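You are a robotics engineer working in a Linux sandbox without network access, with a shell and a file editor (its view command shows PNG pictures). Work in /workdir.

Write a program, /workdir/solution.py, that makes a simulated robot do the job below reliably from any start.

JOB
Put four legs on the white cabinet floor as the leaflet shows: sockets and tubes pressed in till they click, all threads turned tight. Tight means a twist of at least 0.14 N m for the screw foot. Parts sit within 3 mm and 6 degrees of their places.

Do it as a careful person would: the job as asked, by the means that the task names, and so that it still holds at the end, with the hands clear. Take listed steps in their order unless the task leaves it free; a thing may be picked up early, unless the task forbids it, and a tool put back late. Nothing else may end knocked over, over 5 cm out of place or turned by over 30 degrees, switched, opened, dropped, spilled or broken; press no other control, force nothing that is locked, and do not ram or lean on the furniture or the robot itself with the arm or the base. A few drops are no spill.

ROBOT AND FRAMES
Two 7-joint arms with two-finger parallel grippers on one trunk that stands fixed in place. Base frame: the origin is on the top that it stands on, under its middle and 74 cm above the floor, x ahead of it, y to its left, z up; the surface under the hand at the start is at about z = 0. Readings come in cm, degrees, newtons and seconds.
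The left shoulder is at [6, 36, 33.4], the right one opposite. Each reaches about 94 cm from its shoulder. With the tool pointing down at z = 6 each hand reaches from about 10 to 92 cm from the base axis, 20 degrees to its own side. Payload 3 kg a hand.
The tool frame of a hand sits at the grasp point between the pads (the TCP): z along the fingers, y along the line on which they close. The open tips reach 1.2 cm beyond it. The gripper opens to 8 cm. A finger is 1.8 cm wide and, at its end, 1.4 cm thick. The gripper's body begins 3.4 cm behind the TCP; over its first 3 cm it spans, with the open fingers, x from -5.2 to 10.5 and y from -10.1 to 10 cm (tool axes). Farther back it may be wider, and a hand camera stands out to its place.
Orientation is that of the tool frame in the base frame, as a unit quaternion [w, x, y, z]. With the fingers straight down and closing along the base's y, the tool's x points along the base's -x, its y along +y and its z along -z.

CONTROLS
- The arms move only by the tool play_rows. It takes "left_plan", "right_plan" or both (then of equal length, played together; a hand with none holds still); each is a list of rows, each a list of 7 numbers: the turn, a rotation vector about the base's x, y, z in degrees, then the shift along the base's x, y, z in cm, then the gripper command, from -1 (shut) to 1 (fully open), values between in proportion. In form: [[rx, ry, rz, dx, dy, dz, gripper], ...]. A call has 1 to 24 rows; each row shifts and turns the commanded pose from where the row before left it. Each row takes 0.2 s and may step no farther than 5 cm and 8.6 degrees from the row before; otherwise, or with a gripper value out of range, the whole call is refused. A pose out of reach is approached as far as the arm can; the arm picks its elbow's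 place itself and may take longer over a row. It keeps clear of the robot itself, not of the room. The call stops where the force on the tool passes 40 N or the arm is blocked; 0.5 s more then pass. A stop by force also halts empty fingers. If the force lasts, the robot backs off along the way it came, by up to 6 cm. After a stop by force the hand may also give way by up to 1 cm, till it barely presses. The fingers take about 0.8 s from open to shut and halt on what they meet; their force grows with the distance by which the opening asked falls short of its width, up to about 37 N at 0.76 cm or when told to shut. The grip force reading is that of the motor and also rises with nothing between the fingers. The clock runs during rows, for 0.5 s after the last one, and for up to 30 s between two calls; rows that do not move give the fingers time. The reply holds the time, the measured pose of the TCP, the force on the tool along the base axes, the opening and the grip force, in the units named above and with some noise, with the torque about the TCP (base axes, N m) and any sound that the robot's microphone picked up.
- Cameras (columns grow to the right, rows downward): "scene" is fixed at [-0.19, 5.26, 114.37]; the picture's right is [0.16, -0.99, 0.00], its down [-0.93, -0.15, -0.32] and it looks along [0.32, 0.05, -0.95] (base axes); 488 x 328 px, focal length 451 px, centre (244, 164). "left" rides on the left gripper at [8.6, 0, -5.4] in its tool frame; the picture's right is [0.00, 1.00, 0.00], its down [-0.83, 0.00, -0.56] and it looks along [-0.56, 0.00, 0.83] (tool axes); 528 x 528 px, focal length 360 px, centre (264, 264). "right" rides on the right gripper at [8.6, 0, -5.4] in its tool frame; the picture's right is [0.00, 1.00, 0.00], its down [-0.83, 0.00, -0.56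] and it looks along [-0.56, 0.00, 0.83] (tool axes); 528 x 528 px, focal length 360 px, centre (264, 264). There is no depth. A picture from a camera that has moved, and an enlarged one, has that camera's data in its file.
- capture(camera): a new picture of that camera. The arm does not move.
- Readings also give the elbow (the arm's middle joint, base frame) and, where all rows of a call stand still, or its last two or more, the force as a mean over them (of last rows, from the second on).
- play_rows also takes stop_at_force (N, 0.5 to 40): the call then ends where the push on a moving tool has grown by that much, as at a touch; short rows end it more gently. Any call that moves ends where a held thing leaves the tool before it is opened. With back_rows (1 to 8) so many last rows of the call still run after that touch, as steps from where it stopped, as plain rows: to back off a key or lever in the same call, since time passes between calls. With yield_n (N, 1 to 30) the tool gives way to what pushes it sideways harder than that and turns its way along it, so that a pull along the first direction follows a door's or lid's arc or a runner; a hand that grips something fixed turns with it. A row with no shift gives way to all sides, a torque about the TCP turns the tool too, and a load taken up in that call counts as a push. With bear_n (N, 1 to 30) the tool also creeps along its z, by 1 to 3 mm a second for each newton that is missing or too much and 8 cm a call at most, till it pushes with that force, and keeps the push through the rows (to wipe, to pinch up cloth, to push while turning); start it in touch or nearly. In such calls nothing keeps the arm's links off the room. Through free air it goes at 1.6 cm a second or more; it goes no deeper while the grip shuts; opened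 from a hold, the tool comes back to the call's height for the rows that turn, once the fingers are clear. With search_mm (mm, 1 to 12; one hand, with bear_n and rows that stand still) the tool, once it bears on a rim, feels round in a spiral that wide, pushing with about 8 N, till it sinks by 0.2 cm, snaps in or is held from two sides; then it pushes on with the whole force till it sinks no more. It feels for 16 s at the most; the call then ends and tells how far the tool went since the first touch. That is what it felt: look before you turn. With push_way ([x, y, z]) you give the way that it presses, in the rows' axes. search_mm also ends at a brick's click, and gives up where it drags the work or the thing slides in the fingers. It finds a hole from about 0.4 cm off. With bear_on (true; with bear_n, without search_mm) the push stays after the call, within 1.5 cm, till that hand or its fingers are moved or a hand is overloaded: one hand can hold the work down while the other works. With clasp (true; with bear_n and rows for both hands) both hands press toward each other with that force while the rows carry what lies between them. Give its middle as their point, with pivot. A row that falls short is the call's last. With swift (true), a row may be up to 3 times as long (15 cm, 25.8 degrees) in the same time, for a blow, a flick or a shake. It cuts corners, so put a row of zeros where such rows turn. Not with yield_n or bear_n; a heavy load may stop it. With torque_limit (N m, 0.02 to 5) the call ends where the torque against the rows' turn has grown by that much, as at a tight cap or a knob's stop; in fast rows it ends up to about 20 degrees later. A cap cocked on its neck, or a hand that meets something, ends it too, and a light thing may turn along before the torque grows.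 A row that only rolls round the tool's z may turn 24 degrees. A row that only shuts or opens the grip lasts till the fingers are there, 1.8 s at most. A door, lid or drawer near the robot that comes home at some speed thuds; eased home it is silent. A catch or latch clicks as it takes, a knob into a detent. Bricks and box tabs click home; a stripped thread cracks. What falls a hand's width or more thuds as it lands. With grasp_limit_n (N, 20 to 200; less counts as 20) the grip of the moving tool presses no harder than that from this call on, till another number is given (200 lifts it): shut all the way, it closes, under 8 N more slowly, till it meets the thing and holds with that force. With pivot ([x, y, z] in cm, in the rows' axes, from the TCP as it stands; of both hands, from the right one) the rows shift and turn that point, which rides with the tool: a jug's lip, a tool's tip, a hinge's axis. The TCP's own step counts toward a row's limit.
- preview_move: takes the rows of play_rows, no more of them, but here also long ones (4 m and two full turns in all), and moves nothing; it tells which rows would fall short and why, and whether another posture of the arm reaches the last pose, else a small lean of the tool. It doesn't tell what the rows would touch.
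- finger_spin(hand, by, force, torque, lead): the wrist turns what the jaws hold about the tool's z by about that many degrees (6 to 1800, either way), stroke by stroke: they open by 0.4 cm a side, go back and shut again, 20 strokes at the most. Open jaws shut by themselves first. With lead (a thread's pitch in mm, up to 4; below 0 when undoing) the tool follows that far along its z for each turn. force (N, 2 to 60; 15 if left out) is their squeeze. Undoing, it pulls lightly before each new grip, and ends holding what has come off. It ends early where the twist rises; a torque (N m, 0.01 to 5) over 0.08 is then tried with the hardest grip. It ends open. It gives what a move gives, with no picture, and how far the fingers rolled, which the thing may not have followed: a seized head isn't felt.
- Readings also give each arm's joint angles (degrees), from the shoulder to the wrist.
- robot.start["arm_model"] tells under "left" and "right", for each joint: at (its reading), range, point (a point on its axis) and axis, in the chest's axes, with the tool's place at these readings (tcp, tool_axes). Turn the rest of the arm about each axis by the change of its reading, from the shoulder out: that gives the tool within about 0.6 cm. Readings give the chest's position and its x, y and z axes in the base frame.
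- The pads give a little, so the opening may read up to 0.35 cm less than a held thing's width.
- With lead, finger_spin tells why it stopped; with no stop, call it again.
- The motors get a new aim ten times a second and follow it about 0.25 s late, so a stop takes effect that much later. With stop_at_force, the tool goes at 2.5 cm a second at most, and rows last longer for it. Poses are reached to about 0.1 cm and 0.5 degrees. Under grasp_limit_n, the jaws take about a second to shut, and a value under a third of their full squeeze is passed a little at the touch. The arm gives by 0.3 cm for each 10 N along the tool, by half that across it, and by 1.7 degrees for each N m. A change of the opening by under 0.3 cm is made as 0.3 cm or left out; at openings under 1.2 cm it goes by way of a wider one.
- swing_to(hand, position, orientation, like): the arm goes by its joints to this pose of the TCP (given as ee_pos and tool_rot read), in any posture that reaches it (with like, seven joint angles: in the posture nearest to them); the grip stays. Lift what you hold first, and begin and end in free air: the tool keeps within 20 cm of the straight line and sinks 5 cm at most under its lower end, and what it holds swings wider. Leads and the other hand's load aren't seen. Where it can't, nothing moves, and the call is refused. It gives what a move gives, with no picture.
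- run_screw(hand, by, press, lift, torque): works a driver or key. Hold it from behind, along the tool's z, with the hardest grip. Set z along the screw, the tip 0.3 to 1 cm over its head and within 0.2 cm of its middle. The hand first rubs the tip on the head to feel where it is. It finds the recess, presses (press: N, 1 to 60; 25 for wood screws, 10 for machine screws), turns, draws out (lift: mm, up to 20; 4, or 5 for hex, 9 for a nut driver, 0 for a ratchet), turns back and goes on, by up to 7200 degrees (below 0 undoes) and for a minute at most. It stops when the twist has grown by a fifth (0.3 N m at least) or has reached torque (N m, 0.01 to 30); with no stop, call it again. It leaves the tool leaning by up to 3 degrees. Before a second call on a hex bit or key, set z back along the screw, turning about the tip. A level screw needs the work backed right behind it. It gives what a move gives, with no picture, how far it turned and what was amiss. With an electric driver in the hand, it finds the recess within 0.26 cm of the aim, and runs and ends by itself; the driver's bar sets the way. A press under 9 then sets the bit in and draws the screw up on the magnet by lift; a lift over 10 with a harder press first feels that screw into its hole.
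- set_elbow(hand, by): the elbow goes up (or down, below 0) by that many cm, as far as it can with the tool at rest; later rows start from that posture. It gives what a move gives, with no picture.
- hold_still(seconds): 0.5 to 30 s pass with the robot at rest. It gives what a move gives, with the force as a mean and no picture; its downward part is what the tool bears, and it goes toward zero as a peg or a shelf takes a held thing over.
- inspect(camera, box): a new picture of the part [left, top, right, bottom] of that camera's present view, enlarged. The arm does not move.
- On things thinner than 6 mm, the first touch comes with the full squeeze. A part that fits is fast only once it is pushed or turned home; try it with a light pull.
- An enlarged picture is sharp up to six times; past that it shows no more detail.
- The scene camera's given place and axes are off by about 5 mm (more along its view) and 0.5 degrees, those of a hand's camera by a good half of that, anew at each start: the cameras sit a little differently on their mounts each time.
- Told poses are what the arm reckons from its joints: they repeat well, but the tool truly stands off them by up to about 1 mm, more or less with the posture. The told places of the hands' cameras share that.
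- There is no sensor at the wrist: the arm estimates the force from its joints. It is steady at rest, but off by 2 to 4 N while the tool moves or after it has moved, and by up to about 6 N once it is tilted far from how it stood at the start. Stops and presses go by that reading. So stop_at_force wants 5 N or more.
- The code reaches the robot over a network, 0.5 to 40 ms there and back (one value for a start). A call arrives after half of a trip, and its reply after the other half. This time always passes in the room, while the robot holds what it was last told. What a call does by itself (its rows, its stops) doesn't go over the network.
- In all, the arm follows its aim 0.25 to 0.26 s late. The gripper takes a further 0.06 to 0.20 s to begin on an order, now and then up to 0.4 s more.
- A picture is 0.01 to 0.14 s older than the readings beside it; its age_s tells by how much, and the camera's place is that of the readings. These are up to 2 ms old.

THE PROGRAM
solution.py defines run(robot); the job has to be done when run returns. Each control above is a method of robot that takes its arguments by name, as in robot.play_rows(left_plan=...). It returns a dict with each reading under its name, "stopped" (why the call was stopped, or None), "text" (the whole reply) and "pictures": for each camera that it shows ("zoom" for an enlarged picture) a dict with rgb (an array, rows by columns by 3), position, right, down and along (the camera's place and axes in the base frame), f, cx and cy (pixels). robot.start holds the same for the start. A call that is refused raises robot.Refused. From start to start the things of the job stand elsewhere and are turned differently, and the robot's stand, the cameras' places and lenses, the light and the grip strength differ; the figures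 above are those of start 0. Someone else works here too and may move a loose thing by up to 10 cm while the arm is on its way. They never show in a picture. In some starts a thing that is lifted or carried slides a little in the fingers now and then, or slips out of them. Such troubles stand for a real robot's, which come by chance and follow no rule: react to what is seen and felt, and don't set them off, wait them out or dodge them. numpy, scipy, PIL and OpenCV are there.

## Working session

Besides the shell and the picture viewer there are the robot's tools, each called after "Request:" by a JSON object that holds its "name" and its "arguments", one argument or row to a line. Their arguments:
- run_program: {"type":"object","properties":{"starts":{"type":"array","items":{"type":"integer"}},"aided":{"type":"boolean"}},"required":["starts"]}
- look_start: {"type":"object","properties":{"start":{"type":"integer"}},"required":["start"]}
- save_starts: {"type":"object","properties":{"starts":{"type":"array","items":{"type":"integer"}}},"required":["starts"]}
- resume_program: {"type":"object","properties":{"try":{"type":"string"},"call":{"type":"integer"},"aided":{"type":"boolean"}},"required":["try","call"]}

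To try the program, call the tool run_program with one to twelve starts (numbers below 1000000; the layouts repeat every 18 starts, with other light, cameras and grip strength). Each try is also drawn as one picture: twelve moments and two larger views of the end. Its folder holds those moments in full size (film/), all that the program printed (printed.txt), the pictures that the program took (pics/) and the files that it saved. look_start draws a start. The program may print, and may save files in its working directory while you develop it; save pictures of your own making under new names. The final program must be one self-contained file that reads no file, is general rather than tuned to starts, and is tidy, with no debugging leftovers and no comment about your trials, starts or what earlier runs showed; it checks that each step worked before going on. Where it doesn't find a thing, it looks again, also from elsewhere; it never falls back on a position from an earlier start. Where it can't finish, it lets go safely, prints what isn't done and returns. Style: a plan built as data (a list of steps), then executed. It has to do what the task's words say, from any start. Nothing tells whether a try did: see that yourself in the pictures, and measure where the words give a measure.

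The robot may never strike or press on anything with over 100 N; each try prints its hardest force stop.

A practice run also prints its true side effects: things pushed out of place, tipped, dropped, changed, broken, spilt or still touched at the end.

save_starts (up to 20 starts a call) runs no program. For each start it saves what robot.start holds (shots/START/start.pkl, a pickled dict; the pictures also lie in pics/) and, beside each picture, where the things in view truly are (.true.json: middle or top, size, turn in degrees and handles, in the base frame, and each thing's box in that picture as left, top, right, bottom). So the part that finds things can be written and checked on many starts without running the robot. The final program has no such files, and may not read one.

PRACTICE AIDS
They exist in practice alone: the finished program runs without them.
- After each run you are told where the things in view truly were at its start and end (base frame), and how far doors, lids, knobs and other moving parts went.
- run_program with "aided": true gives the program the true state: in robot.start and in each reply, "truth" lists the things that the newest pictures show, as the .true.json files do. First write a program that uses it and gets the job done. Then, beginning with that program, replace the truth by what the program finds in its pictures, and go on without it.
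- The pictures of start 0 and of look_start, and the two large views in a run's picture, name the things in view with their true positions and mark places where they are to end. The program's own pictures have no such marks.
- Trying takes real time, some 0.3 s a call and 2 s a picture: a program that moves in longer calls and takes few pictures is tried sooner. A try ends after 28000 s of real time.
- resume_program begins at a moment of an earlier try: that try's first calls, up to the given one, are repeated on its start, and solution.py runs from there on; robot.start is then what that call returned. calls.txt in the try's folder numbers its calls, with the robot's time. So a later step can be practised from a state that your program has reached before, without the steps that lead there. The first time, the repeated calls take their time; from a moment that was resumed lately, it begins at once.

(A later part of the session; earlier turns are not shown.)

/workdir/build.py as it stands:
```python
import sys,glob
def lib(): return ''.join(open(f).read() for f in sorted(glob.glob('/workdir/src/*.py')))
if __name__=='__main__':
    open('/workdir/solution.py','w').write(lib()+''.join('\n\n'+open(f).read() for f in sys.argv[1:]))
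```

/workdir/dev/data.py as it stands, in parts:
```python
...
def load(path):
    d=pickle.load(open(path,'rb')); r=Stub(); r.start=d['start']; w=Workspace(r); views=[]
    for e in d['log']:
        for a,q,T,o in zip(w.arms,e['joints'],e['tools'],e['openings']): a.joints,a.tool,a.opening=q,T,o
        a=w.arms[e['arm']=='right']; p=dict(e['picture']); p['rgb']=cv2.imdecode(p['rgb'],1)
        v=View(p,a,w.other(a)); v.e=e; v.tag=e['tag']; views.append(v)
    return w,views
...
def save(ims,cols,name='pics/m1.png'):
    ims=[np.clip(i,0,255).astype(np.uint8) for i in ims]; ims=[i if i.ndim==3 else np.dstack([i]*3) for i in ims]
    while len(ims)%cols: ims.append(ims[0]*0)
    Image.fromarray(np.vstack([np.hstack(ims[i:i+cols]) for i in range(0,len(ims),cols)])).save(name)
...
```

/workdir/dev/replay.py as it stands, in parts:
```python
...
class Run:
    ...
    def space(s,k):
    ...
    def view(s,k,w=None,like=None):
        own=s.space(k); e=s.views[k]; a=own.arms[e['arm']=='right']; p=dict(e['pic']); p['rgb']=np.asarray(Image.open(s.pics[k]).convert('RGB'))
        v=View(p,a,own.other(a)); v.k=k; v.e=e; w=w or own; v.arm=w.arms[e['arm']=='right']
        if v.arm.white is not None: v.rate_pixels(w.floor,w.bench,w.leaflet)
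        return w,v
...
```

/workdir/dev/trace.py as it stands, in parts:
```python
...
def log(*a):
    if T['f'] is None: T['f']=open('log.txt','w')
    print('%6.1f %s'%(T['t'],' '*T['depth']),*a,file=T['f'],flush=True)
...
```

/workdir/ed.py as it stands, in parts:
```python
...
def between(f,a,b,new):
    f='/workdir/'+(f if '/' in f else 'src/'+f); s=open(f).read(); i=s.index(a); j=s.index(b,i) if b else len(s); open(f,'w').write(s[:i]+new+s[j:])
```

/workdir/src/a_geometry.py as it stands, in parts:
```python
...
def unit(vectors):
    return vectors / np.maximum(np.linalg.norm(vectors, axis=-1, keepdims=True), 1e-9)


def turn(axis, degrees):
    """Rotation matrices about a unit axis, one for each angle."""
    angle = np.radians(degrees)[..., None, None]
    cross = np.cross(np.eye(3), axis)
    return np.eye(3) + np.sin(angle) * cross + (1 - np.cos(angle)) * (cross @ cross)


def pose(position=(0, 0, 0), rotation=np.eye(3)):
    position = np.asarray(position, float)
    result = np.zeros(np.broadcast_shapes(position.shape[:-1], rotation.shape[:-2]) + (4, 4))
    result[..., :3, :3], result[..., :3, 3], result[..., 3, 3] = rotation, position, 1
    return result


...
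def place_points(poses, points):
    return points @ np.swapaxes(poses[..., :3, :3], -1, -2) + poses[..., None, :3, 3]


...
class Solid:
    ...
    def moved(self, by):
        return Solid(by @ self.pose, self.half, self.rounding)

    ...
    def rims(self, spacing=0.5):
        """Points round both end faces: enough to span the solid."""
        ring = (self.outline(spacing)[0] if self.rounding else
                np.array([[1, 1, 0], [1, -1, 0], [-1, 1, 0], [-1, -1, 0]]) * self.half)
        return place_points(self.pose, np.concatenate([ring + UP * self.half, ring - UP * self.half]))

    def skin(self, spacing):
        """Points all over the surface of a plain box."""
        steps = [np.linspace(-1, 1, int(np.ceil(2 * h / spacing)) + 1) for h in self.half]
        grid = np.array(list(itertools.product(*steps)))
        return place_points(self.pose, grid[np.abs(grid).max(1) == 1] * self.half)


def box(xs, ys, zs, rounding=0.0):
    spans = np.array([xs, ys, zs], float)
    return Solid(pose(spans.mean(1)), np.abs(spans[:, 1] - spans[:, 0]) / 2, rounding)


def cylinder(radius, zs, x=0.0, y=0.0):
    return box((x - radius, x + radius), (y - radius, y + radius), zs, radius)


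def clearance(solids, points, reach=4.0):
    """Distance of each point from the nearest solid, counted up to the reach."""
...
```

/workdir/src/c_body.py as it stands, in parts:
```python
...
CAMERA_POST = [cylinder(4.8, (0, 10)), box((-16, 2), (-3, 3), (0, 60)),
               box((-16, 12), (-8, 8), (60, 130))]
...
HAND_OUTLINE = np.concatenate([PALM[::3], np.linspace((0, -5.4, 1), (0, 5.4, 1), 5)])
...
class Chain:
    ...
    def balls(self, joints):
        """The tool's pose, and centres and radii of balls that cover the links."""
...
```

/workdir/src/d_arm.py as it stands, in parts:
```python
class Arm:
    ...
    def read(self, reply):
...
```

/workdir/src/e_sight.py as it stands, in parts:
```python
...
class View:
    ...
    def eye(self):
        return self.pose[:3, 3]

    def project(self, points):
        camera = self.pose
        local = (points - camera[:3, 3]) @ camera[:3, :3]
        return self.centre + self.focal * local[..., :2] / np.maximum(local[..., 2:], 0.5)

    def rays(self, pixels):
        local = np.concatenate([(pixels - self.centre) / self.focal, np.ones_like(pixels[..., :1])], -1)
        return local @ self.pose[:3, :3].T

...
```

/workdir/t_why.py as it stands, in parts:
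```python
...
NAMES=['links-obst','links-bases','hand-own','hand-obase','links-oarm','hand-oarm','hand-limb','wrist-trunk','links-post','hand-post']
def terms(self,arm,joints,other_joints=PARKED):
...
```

View /workdir/pics/m1.png

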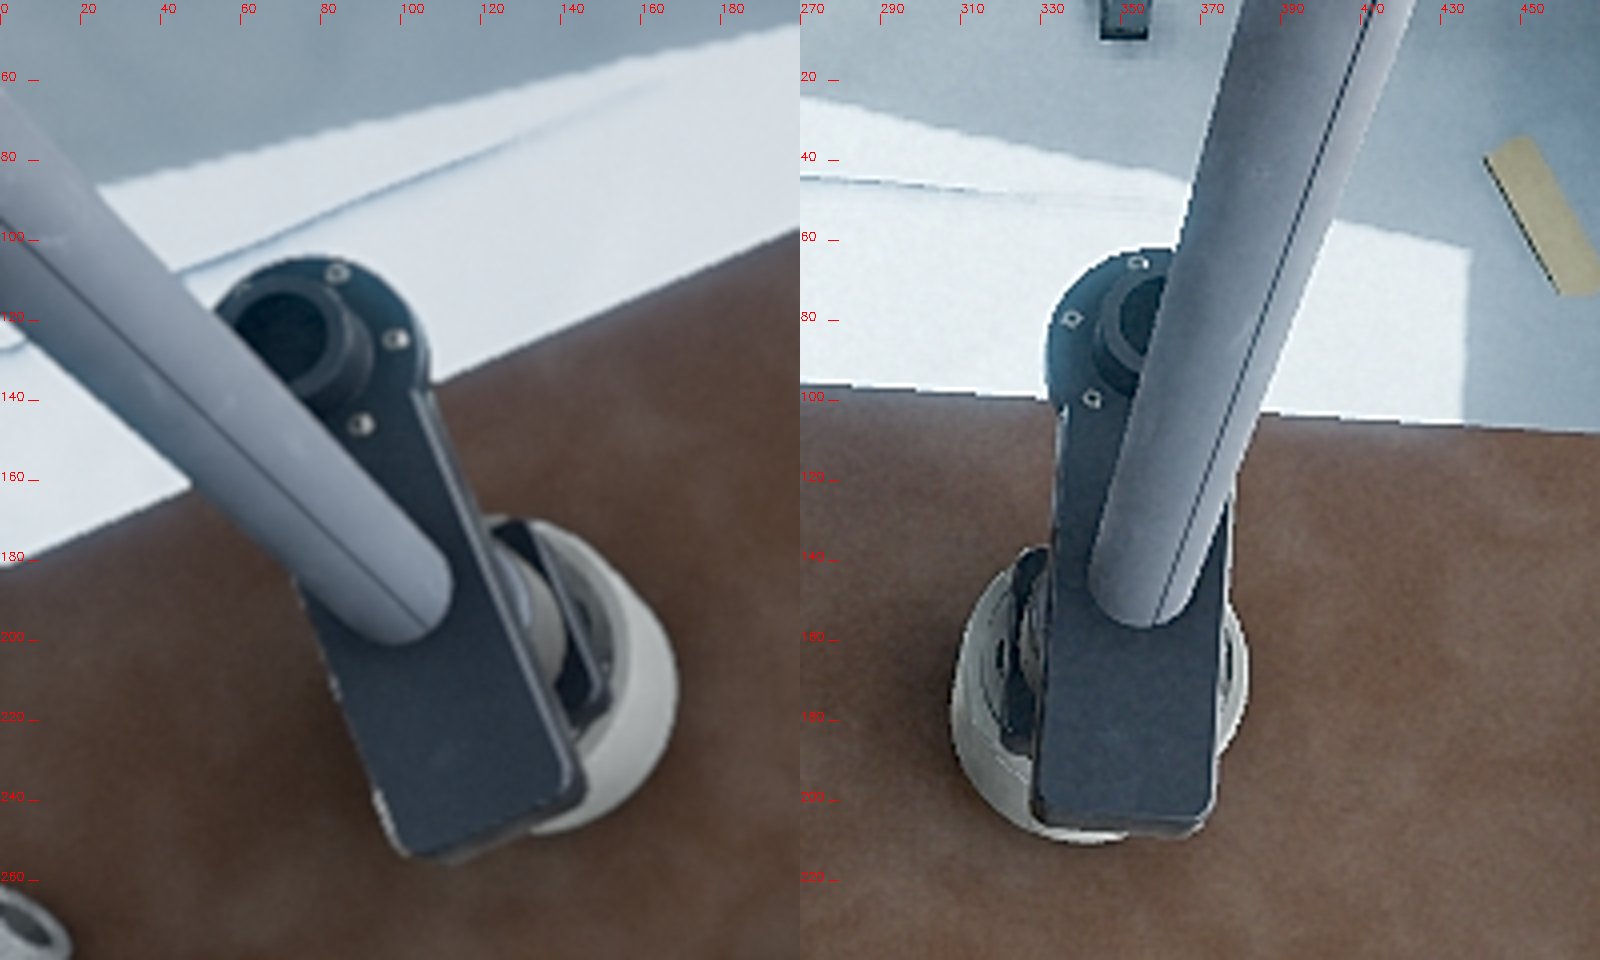

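```bash
cd /workdir && cat > t.py <<'E'
exec(open('dev/replay.py').read())
r=Run('031_start110'); a=r.view(71)[1]; b=r.view(117)[1]
def tri(pa,pb):
    A=np.zeros((3,3));B=np.zeros(3)
    for v,p in ((a,pa),(b,pb)):
        d=unit(v.rays(np.array(p,float))); M=np.eye(3)-np.outer(d,d); A+=M;B+=M@v.eye
    x=np.linalg.solve(A,B); return x,np.linalg.norm(a.project(x)-pa).round(1)
print('foot',tri((98,186),(356,144))); print('corners',tri((101,252),(330,203)),tri((143,237),(372,205))); print('seam foot',tri((107,196),(359,154))); print('ring',tri((70,122),(361,78)))
def plane(v,p,q): n=unit(np.cross(v.rays(np.array(p,float)),v.rays(np.array(q,float)))); return n,n@v.eye
P=[plane(a,(0,62),(109,175)),plane(a,(0,117),(86,193)),plane(b,(380,0),(342,144)),plane(b,(423,0),(369,148))]
for z in (13,20,30,40):
    M=np.array([[n[0],n[1],s] for (n,d),s in zip(P,(1,-1,-1,1))]); y=np.array([d-n[2]*z for n,d in P])
    for sg in ((1,-1,1,-1),(1,-1,-1,1)):
        M[:,2]=sg; sol,res=np.linalg.lstsq(M,y)[:2]; print(z,sol,res)
print(r.views[0]['pic'].keys())
import json
for s in ('110','119','120','115'):
    f=glob.glob('runs/031_start%s/pics/000_scene.json'%s)
    if f: print(json.load(open(f[0])))
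E
OMP_NUM_THREADS=1 python t.py
```

```text
foot (array([-0.17,  0.06, 11.03]), np.float64(0.6))
corners (array([ 7.22, -2.48, 10.66]), np.float64(2.2)) (array([ 7.32,  2.5 , 10.67]), np.float64(0.2))
seam foot (array([ 1.15,  0.52, 10.86]), np.float64(0.6))
ring (array([-8.47, -0.  , 11.66]), np.float64(0.2))
13 [-0.14  0.16  0.01] [10.48]
13 [-0.87  0.1  -1.63] [0.]
20 [-1.72  0.09  0.02] [10.01]
20 [-2.44  0.03 -1.6 ] [0.]
30 [-3.99 -0.02  0.04] [9.35]
30 [-4.68 -0.08 -1.54] [0.01]
40 [-6.26 -0.12  0.07] [8.72]
40 [-6.92 -0.18 -1.49] [0.02]
dict_keys(['position', 'right', 'down', 'along', 'f', 'cx', 'cy', 'age_s'])
{'position': [2.7, -12.3, 116.81], 'right': [0.5309, -0.8474, 0.0], 'down': [-0.8244, -0.5165, -0.2316], 'along': [0.1962, 0.1229, -0.9728], 'f': 313.9, 'cx': 244.0, 'cy': 164.0, 'age_s': 0.069}
{'position': [-10.89, -9.91, 119.36], 'right': [0.2845, -0.9587, 0.0], 'down': [-0.9087, -0.2697, -0.3187], 'along': [0.3056, 0.0907, -0.9478], 'f': 416.5, 'cx': 244.0, 'cy': 164.0, 'age_s': 0.046}
{'position': [-12.16, 5.56, 109.54], 'right': [0.0944, -0.9955, 0.0], 'down': [-0.896, -0.085, -0.4358], 'along': [0.4338, 0.0412, -0.9001], 'f': 450.6, 'cx': 244.0, 'cy': 164.0, 'age_s': 0.105}
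{'position': [-7.7, -76.63, 78.57], 'right': [0.7947, -0.607, 0.0], 'down': [-0.4093, -0.5359, -0.7384], 'along': [0.4482, 0.5868, -0.6743], 'f': 330.8, 'cx': 244.0, 'cy': 164.0, 'age_s': 0.028}
```

```bash
cd /workdir && cat > t.py <<'E'
__name__='x'
exec(open('t_why.py').read())
import re
POLE=cylinder(1.7,(0,110)).moved(pose((-0.3,0,11),turn(Y,-12.7)))
NEW=[cylinder(4.8,(0,10)),box((-12.7,7.4),(-2.7,2.7),(9,11.2)),POLE]
r=Run('031_start119'); w=r.space(20)
def dist(arm,q):
    tool,c,rad=arm.chain.balls(q); hand=place_points(tool,HAND_OUTLINE)
    return [round(float(min((clearance(S,c[8:],20)-rad[8:]).min(),clearance(S,hand,20).min())),1) for S in (CAMERA_POST,NEW)]
ok=[]
for f in sorted(glob.glob('runs/0[23]*/trace.pkl')):
    d=pickle.load(open(f,'rb'))
    for k,e in enumerate(d['views']):
        if e['by'] in('look_closely','reach_for','view_from'):
            i=e['arm']=='right'; q=e['state']['arms'][i]['joints']; dd=dist(w.arms[i],q)
            if dd[1]<7: ok.append((dd[1],dd[0],f[5:-10],k,e['arm'],q.round().tolist()))
for o in sorted(ok)[:12]: print('ok',o)
for f in sorted(glob.glob('runs/0[23]*/log.txt')):
    seen=set()
    for l in open(f):
        if 'REFUSED' in l:
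            v=np.array([float(x) for x in re.findall(r'-?\d+\.?\d*',l)]); q0,q=v[1:8],v[8:15]
            for arm in w.arms:
                ds=[dist(arm,q0),dist(arm,q)]
                if min(ds[0][0],ds[1][0])<4 and min(ds[0][0],ds[1][0])>-6: print(f[5:-8],v[0],arm.name,ds,q0.astype(int).tolist(),q.astype(int).tolist())
E
OMP_NUM_THREADS=1 python t.py | cut -c1-200 | head -70
```

```text
ok (1.3, 4.3, '027_start12', 34, 'right', [-13.0, 49.0, 74.0, 148.0, -45.0, 85.0, 54.0])
ok (1.3, 4.3, '031_start120', 34, 'right', [-12.0, 49.0, 74.0, 148.0, -44.0, 85.0, 54.0])
ok (1.6, 3.9, '030_start11', 25, 'left', [13.0, 43.0, 62.0, 136.0, -51.0, 30.0, -44.0])
ok (3.5, 6.4, '031_start119', 123, 'left', [19.0, 35.0, 55.0, 126.0, 18.0, 63.0, 37.0])
ok (3.5, 6.5, '031_start119', 90, 'left', [20.0, 35.0, 54.0, 126.0, 18.0, 64.0, 38.0])
ok (3.6, 4.6, '024_start2', 51, 'right', [46.0, 19.0, 16.0, 145.0, 10.0, 85.0, -11.0])
ok (3.6, 4.6, '024_start2', 75, 'right', [46.0, 19.0, 16.0, 145.0, 11.0, 85.0, -11.0])
ok (3.6, 5.1, '027_start2', 198, 'right', [6.0, 30.0, 52.0, 145.0, -3.0, 84.0, 5.0])
ok (3.6, 6.5, '031_start119', 101, 'left', [20.0, 34.0, 53.0, 126.0, 19.0, 64.0, 36.0])
ok (3.6, 6.5, '031_start119', 112, 'left', [19.0, 35.0, 55.0, 126.0, 18.0, 64.0, 38.0])
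ok (3.6, 6.6, '031_start119', 145, 'left', [21.0, 34.0, 53.0, 126.0, 19.0, 64.0, 36.0])
ok (3.8, 6.7, '031_start119', 134, 'left', [21.0, 34.0, 53.0, 126.0, 19.0, 64.0, 36.0])
024_start2 514.9 left [[5.0, 6.6], [2.7, 7.5]] [-9, 33, 149, 169, 146, -29, 60] [-53, 62, 125, 167, 152, -19, 55]
024_start2 514.9 right [[5.0, 6.5], [2.7, 7.5]] [-9, 33, 149, 169, 146, -29, 60] [-53, 62, 125, 167, 152, -19, 55]
024_start2 514.9 left [[4.2, 6.0], [2.7, 7.5]] [-42, 55, 131, 167, 150, -22, 57] [-53, 62, 125, 167, 152, -19, 55]
024_start2 514.9 right [[4.6, 6.0], [2.7, 7.5]] [-42, 55, 131, 167, 150, -22, 57] [-53, 62, 125, 167, 152, -19, 55]
024_start2 514.9 left [[4.2, 6.0], [2.8, 6.8]] [-42, 55, 131, 167, 150, -22, 57] [-51, 60, 127, 167, 152, -20, 56]
024_start2 514.9 right [[4.6, 6.0], [2.8, 6.7]] [-42, 55, 131, 167, 150, -22, 57] [-51, 60, 127, 167, 152, -20, 56]
024_start2 514.9 left [[4.2, 6.0], [3.4, 6.2]] [-42, 55, 131, 167, 150, -22, 57] [-48, 59, 128, 167, 151, -21, 56]
024_start2 514.9 right [[4.6, 6.0], [3.4, 6.1]] [-42, 55, 131, 167, 150, -22, 57] [-48, 59, 128, 167, 151, -21, 56]
024_start2 514.9 left [[4.2, 6.0], [3.6, 5.8]] [-42, 55, 131, 167, 150, -22, 57] [-46, 58, 129, 167, 151, -21, 56]
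024_start2 514.9 right [[4.6, 6.0], [3.7, 5.8]] [-42, 55, 131, 167, 150, -22, 57] [-46, 58, 129, 167, 151, -21, 56]
024_start2 514.9 left [[4.2, 6.0], [3.7, 5.7]] [-42, 55, 131, 167, 150, -22, 57] [-45, 57, 129, 167, 151, -21, 56]
024_start2 514.9 right [[4.6, 6.0], [3.8, 5.7]] [-42, 55, 131, 167, 150, -22, 57] [-45, 57, 129, 167, 151, -21, 56]
024_start2 514.9 left [[4.0, 6.0], [2.7, 7.5]] [-44, 56, 130, 167, 150, -22, 57] [-53, 62, 125, 167, 152, -19, 55]
024_start2 514.9 right [[4.2, 5.9], [2.7, 7.5]] [-44, 56, 130, 167, 150, -22, 57] [-53, 62, 125, 167, 152, -19, 55]
024_start2 514.9 left [[4.0, 6.0], [2.8, 6.9]] [-44, 56, 130, 167, 150, -22, 57] [-51, 61, 126, 167, 151, -20, 56]
024_start2 514.9 right [[4.2, 5.9], [2.7, 6.9]] [-44, 56, 130, 167, 150, -22, 57] [-51, 61, 126, 167, 151, -20, 56]
024_start2 514.9 left [[4.0, 6.0], [3.3, 6.5]] [-44, 56, 130, 167, 150, -22, 57] [-49, 59, 127, 167, 151, -21, 56]
024_start2 514.9 right [[4.2, 5.9], [3.3, 6.5]] [-44, 56, 130, 167, 150, -22, 57] [-49, 59, 127, 167, 151, -21, 56]
024_start2 514.9 left [[4.0, 6.0], [3.5, 6.0]] [-44, 56, 130, 167, 150, -22, 57] [-47, 59, 128, 167, 151, -21, 56]
024_start2 514.9 right [[4.2, 5.9], [3.5, 5.9]] [-44, 56, 130, 167, 150, -22, 57] [-47, 59, 128, 167, 151, -21, 56]
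024_start2 514.9 left [[4.0, 6.0], [3.5, 5.8]] [-44, 56, 130, 167, 150, -22, 57] [-46, 58, 129, 167, 151, -21, 57]
024_start2 514.9 right [[4.2, 5.9], [3.6, 5.7]] [-44, 56, 130, 167, 150, -22, 57] [-46, 58, 129, 167, 151, -21, 57]
024_start2 514.9 left [[3.7, 6.1], [2.7, 7.5]] [-46, 58, 129, 167, 150, -22, 57] [-53, 62, 125, 167, 152, -19, 55]
024_start2 514.9 right [[3.8, 6.0], [2.7, 7.5]] [-46, 58, 129, 167, 150, -22, 57] [-53, 62, 125, 167, 152, -19, 55]
024_start2 514.9 left [[3.7, 6.1], [2.8, 6.9]] [-46, 58, 129, 167, 150, -22, 57] [-51, 61, 126, 167, 151, -20, 56]
024_start2 514.9 right [[3.8, 6.0], [2.7, 6.9]] [-46, 58, 129, 167, 150, -22, 57] [-51, 61, 126, 167, 151, -20, 56]
024_start2 514.9 left [[3.7, 6.1], [2.8, 6.5]] [-46, 58, 129, 167, 150, -22, 57] [-50, 60, 127, 167, 151, -20, 56]
024_start2 514.9 right [[3.8, 6.0], [2.8, 6.5]] [-46, 58, 129, 167, 150, -22, 57] [-50, 60, 127, 167, 151, -20, 56]
024_start2 514.9 left [[3.7, 6.1], [3.4, 6.2]] [-46, 58, 129, 167, 150, -22, 57] [-48, 59, 128, 167, 151, -21, 56]
024_start2 514.9 right [[3.8, 6.0], [3.4, 6.1]] [-46, 58, 129, 167, 150, -22, 57] [-48, 59, 128, 167, 151, -21, 56]
024_start2 514.9 left [[3.7, 6.1], [3.4, 5.9]] [-46, 58, 129, 167, 150, -22, 57] [-47, 59, 128, 167, 151, -21, 57]
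024_start2 514.9 right [[3.8, 6.0], [3.4, 5.9]] [-46, 58, 129, 167, 150, -22, 57] [-47, 59, 128, 167, 151, -21, 57]
024_start2 514.9 left [[3.7, 6.1], [3.4, 6.0]] [-46, 58, 129, 167, 150, -22, 57] [-47, 58, 128, 167, 150, -21, 57]
024_start2 514.9 right [[3.8, 6.0], [3.4, 6.0]] [-46, 58, 129, 167, 150, -22, 57] [-47, 58, 128, 167, 150, -21, 57]
024_start2 514.9 left [[3.7, 6.1], [3.7, 6.1]] [-46, 58, 129, 167, 150, -22, 57] [-46, 58, 129, 167, 150, -22, 57]
024_start2 514.9 right [[3.8, 6.0], [3.8, 6.0]] [-46, 58, 129, 167, 150, -22, 57] [-46, 58, 129, 167, 150, -22, 57]
024_start2 514.9 left [[3.7, 6.1], [3.7, 6.1]] [-46, 58, 129, 167, 150, -22, 57] [-46, 58, 129, 167, 150, -22, 57]
024_start2 514.9 right [[3.8, 6.0], [3.8, 6.0]] [-46, 58, 129, 167, 150, -22, 57] [-46, 58, 129, 167, 150, -22, 57]
024_start2 575.2 left [[3.4, 4.4], [6.3, 7.3]] [-13, 53, 84, 153, -37, 88, -12] [2, 16, 73, 167, -59, 131, -20]
024_start2 575.2 right [[3.4, 4.4], [6.3, 7.3]] [-13, 53, 84, 153, -37, 88, -12] [2, 16, 73, 167, -59, 131, -20]
024_start2 575.2 left [[3.4, 4.4], [3.8, 4.8]] [-13, 53, 84, 153, -37, 88, -12] [-2, 25, 76, 164, -53, 120, -18]
024_start2 575.2 right [[3.4, 4.4], [3.8, 4.8]] [-13, 53, 84, 153, -37, 88, -12] [-2, 25, 76, 164, -53, 120, -18]
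024_start2 575.2 left [[1.2, 4.6], [6.3, 7.3]] [-5, 32, 79, 161, -49, 111, -17] [2, 16, 73, 167, -59, 131, -20]
024_start2 575.2 right [[1.2, 4.6], [6.3, 7.3]] [-5, 32, 79, 161, -49, 111, -17] [2, 16, 73, 167, -59, 131, -20]
024_start2 575.2 left [[1.2, 4.6], [6.3, 6.1]] [-5, 32, 79, 161, -49, 111, -17] [0, 20, 74, 166, -56, 126, -19]
024_start2 575.2 right [[1.2, 4.6], [6.3, 6.1]] [-5, 32, 79, 161, -49, 111, -17] [0, 20, 74, 166, -56, 126, -19]
024_start2 575.2 left [[1.2, 4.6], [3.9, 4.8]] [-5, 32, 79, 161, -49, 111, -17] [-1, 24, 76, 164, -54, 122, -19]
024_start2 575.2 right [[1.2, 4.6], [3.9, 4.8]] [-5, 32, 79, 161, -49, 111, -17] [-1, 24, 76, 164, -54, 122, -19]
024_start2 575.2 left [[3.5, 4.8], [6.3, 7.3]] [-3, 25, 77, 164, -52, 118, -19] [2, 16, 73, 167, -59, 131, -20]
024_start2 575.2 right [[3.5, 4.8], [6.3, 7.3]] [-3, 25, 77, 164, -52, 118, -19] [2, 16, 73, 167, -59, 131, -20]
024_start2 575.2 left [[3.5, 4.8], [6.7, 6.4]] [-3, 25, 77, 164, -52, 118, -19] [1, 18, 74, 166, -57, 128, -20]
024_start2 575.2 right [[3.5, 4.8], [6.7, 6.3]] [-3, 25, 77, 164, -52, 118, -19] [1, 18, 74, 166, -57, 128, -20]
024_start2 575.2 left [[3.5, 4.8], [5.8, 5.9]] [-3, 25, 77, 164, -52, 118, -19] [0, 20, 75, 166, -56, 125, -20]
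024_start2 575.2 right [[3.5, 4.8], [5.8, 5.9]] [-3, 25, 77, 164, -52, 118, -19] [0, 20, 75, 166, -56, 125, -20]
024_start2 575.2 left [[3.5, 4.8], [5.1, 5.3]] [-3, 25, 77, 164, -52, 118, -19] [-1, 22, 75, 165, -55, 123, -20]
024_start2 575.2 right [[3.5, 4.8], [5.1, 5.3]] [-3, 25, 77, 164, -52, 118, -19] [-1, 22, 75, 165, -55, 123, -20]
024_start2 575.2 left [[3.5, 4.8], [4.0, 4.9]] [-3, 25, 77, 164, -52, 118, -19] [-1, 23, 76, 164, -54, 121, -19]
024_start2 575.2 right [[3.5, 4.8], [4.0, 4.9]] [-3, 25, 77, 164, -52, 118, -19] [-1, 23, 76, 164, -54, 121, -19]
```

```bash
cd /workdir && cat > t2.py <<'E'
__name__='x'
exec(open('t_why.py').read())
import re
from scipy.spatial import ConvexHull
POLE=cylinder(1.7,(0,105)).moved(pose((-0.3,0,11),turn(Y,-12.7)))
NEW=[cylinder(4.8,(0,10)),box((-12.7,7.4),(-2.7,2.7),(9,11.2)),POLE]
r=Run('031_start119'); w=r.space(20)
H=np.concatenate([np.linspace(a,b,100) for a in place_points(np.eye(4),NEW[1].skin(2.0)) for b in POLE.rims(1.5)[-4:]])
from scipy.spatial import cKDTree; K=cKDTree(H)
def dist(arm,q):
    tool,c,rad=arm.chain.balls(q); hand=place_points(tool,HAND_OUTLINE)
    P=np.concatenate([c[8:],hand]); R=np.concatenate([rad[8:],0*hand[:,0]]); out=[]
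    for d in (clearance(CAMERA_POST,P,20),clearance(NEW,P,20),K.query(P)[0],clearance([box((-3,3),(-3,3),(0,100))],P,20)):
        i=np.argmin(d-R); out.append('%.1f#%d z%d'%((d-R)[i],i+8,P[i,2]))
    return out
ok=[]
for f in sorted(glob.glob('runs/0[23]*/trace.pkl')):
    d=pickle.load(open(f,'rb'))
    for k,e in enumerate(d['views']):
        if e['by'] in('look_closely','reach_for','view_from'):
            i=e['arm']=='right'; q=e['state']['arms'][i]['joints']; dd=dist(w.arms[i],q)
            if float(dd[2].split('#')[0])<3.3: ok.append((dd,f[5:-10],k,e['arm']))
for o in ok: print('ok',o)
for q in ([-53, 62, 125, 167, 152, -19, 55],[-46, 58, 129, 167, 150, -22, 57],[-44, 56, 130, 167, 150, -22, 57],[-13, 53, 84, 153, -37, 88, -12],[-5, 32, 79, 161, -49, 111, -17],[-3, 25, 77, 164, -52, 118, -19]):
    q=np.array(q,float); print(q,dist(w.arms[1],q),dict(zip(NAMES,terms(w,w.arms[1],q).round(1).tolist())))
E
OMP_NUM_THREADS=1 python t2.py | cut -c1-330 | head -70; grep -n "514.9\|575.2" runs/024_start2/log.txt | grep -v REFUSED | cut -c1-200 | head
```

```text
ok (['4.3#80 z12', '1.3#63 z12', '1.4#63 z12', '4.3#80 z12'], '027_start12', 34, 'right')
ok (['3.9#57 z12', '1.6#57 z12', '1.7#57 z12', '2.9#28 z28'], '030_start11', 25, 'left')
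ok (['4.3#80 z12', '1.3#63 z12', '1.4#63 z12', '4.3#80 z12'], '031_start120', 34, 'right')
[-53.  62. 125. 167. 152. -19.  55.] ['2.7#100 z28', '7.5#100 z28', '11.7#104 z20', '2.4#100 z28'] {'links-obst': 2.7, 'links-bases': 2.5, 'hand-own': 3.0, 'hand-obase': 2.6, 'links-oarm': 30.9, 'hand-oarm': 23.9, 'hand-limb': 4.1, 'wrist-trunk': -2.6, 'links-post': 2.4, 'hand-post': -0.3}
[-46.  58. 129. 167. 150. -22.  57.] ['3.8#100 z27', '6.0#100 z27', '11.8#104 z19', '3.8#100 z27'] {'links-obst': 2.7, 'links-bases': 2.5, 'hand-own': 3.0, 'hand-obase': 2.6, 'links-oarm': 27.8, 'hand-oarm': 22.9, 'hand-limb': 3.5, 'wrist-trunk': -2.2, 'links-post': 2.4, 'hand-post': 0.8}
[-44.  56. 130. 167. 150. -22.  57.] ['4.2#100 z26', '5.9#100 z26', '11.7#104 z19', '4.2#100 z26'] {'links-obst': 2.7, 'links-bases': 2.5, 'hand-own': 3.0, 'hand-obase': 2.6, 'links-oarm': 26.8, 'hand-oarm': 22.6, 'hand-limb': 3.6, 'wrist-trunk': -2.1, 'links-post': 2.4, 'hand-post': 1.2}
[-13.  53.  84. 153. -37.  88. -12.] ['3.4#28 z35', '4.4#81 z15', '4.4#81 z15', '2.4#32 z21'] {'links-obst': 2.4, 'links-bases': 2.5, 'hand-own': 3.0, 'hand-obase': 2.6, 'links-oarm': 12.2, 'hand-oarm': 26.1, 'hand-limb': 5.0, 'wrist-trunk': 7.7, 'links-post': 0.1, 'hand-post': 1.0}
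[ -5.  32.  79. 161. -49. 111. -17.] ['1.2#29 z21', '4.6#29 z21', '5.1#29 z21', '0.2#29 z21'] {'links-obst': 0.2, 'links-bases': 2.5, 'hand-own': 3.0, 'hand-obase': 2.6, 'links-oarm': 21.6, 'hand-oarm': 36.1, 'hand-limb': -0.3, 'wrist-trunk': 2.2, 'links-post': -2.1, 'hand-post': 3.0}
[ -3.  25.  77. 164. -52. 118. -19.] ['3.5#29 z19', '4.8#29 z19', '4.8#29 z19', '2.7#29 z19'] {'links-obst': 2.5, 'links-bases': 2.5, 'hand-own': 3.0, 'hand-obase': 2.6, 'links-oarm': 24.5, 'hand-oarm': 38.4, 'hand-limb': -1.2, 'wrist-trunk': 0.3, 'links-post': 0.2, 'hand-post': 3.0}
106: 514.9    SETBACK in pick_up : the fingers did not close on the tube as planned view 53 call 317
107: 514.9  survey 
127: 514.9   SETBACK in survey : the right arm refused the way that was planned view 53 call 321
128: 514.9  survey 
158: 575.2    SETBACK in reach_for : the right arm refused the way that was planned view 64 call 364
159: 575.2  survey 
```

```bash
cd /workdir && cp -r src src_bak031 && cat > t.py <<'E'
exec(open('dev/replay.py').read())
POLE=cylinder(1.7,(0,105)).moved(pose((-0.3,0,11),turn(Y,-12.7)))
NEW=[cylinder(4.8,(0,9)),box((-12.7,7.4),(-2.7,2.7),(9,11.2)),POLE]
pts=np.concatenate([NEW[0].rims(1.5),NEW[1].rims()]+[place_points(POLE.pose,np.array([[0,s*1.7,z] for s in (-1,1) for z in range(-52,53,4)]))])
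ims=[]
for name in ('031_start119','031_start115','031_start120','031_start122','031_start109','031_start125'):
    r=Run(name); best=None
    for k,e in enumerate(r.views):
        p=e['pic']; R=np.array([p['right'],p['down'],p['along']]).T
        q=np.array([[-0.225*z,0,11+z] for z in range(0,50,3)])-p['position']; l=q@R; px=l[:,:2]/l[:,2:]*p['f']+264
        n=np.sum((l[:,2]>0)&(px>0).all(1)&(px<[528,400]).all(1))
        if not best or n>best[0]: best=(n,k)
    w,v=r.view(best[1]); im=255*np.clip(v.rgb/255,0,1)**0.7
    for q in v.project(pts): cv2.circle(im,tuple(np.round(q).astype(int)),2,(255,0,0),-1)
    cv2.putText(im,'%s %d'%(name[-3:],best[1]),(4,516),0,0.6,(255,255,0),2); ims.append(im)
save(ims,3)
E
OMP_NUM_THREADS=1 python t.py
```

```text
(no output)
```

View /workdir/pics/m1.png

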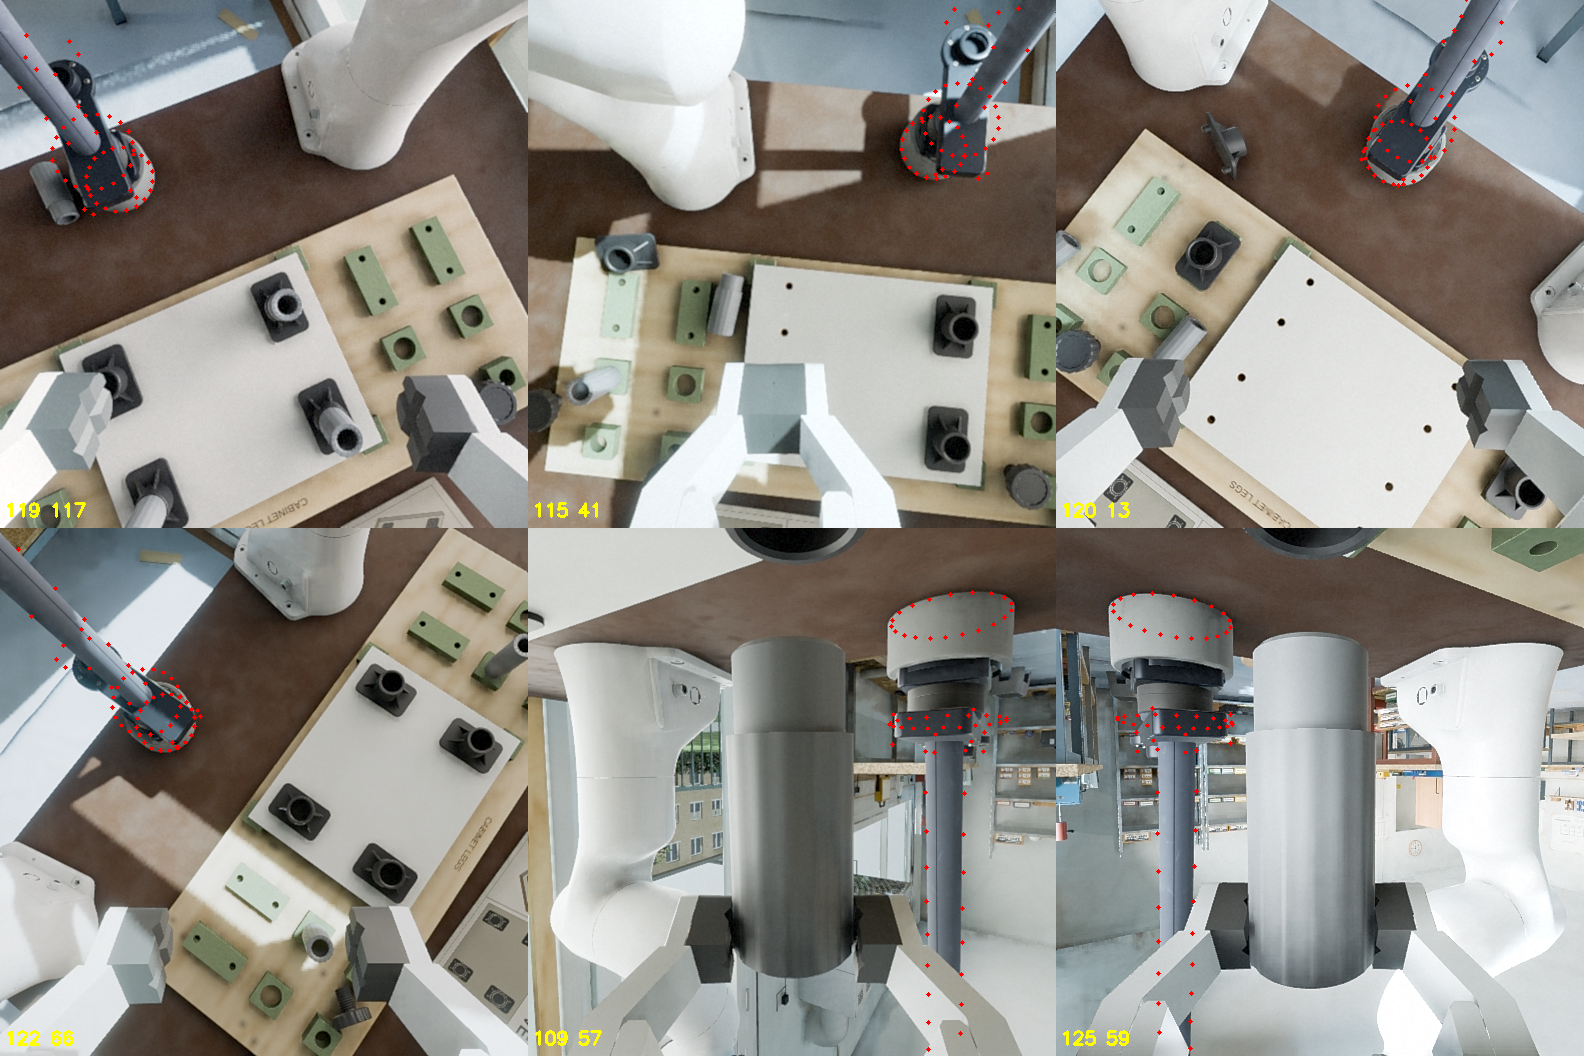

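```bash
cd /workdir && python - <<'E'
from ed import *
between('c_body.py',"CAMERA_POST = [","CAMERA_MOUNT =","""CAMERA_POST = [cylinder(4.8, (0, 9)), box((-12.7, 7.4), (-2.7, 2.7), (8.8, 11.3)),
               cylinder(1.8, (0, 105)).moved(pose((-0.3, 0, 11), turn(Y, -12.7)))]
""")
E
grep -n "CAMERA_POST" -A2 src/c_body.py | head; cat ed.py
```

```text
7:CAMERA_POST = [cylinder(4.8, (0, 9)), box((-12.7, 7.4), (-2.7, 2.7), (8.8, 11.3)),
8-               cylinder(1.8, (0, 105)).moved(pose((-0.3, 0, 11), turn(Y, -12.7)))]
9-CAMERA_MOUNT = pose((8.6, 0, -5.4), np.array([Y, unit(np.array([-0.827, 0, -0.562])),
def sub(f,a,b,n=1):
    f='/workdir/'+(f if '/' in f else 'src/'+f); s=open(f).read(); assert s.count(a)>=1,(f,a); open(f,'w').write(s.replace(a,b,n))
def between(f,a,b,new):
    f='/workdir/'+(f if '/' in f else 'src/'+f); s=open(f).read(); i=s.index(a); j=s.index(b,i) if b else len(s); open(f,'w').write(s[:i]+new+s[j:])
```

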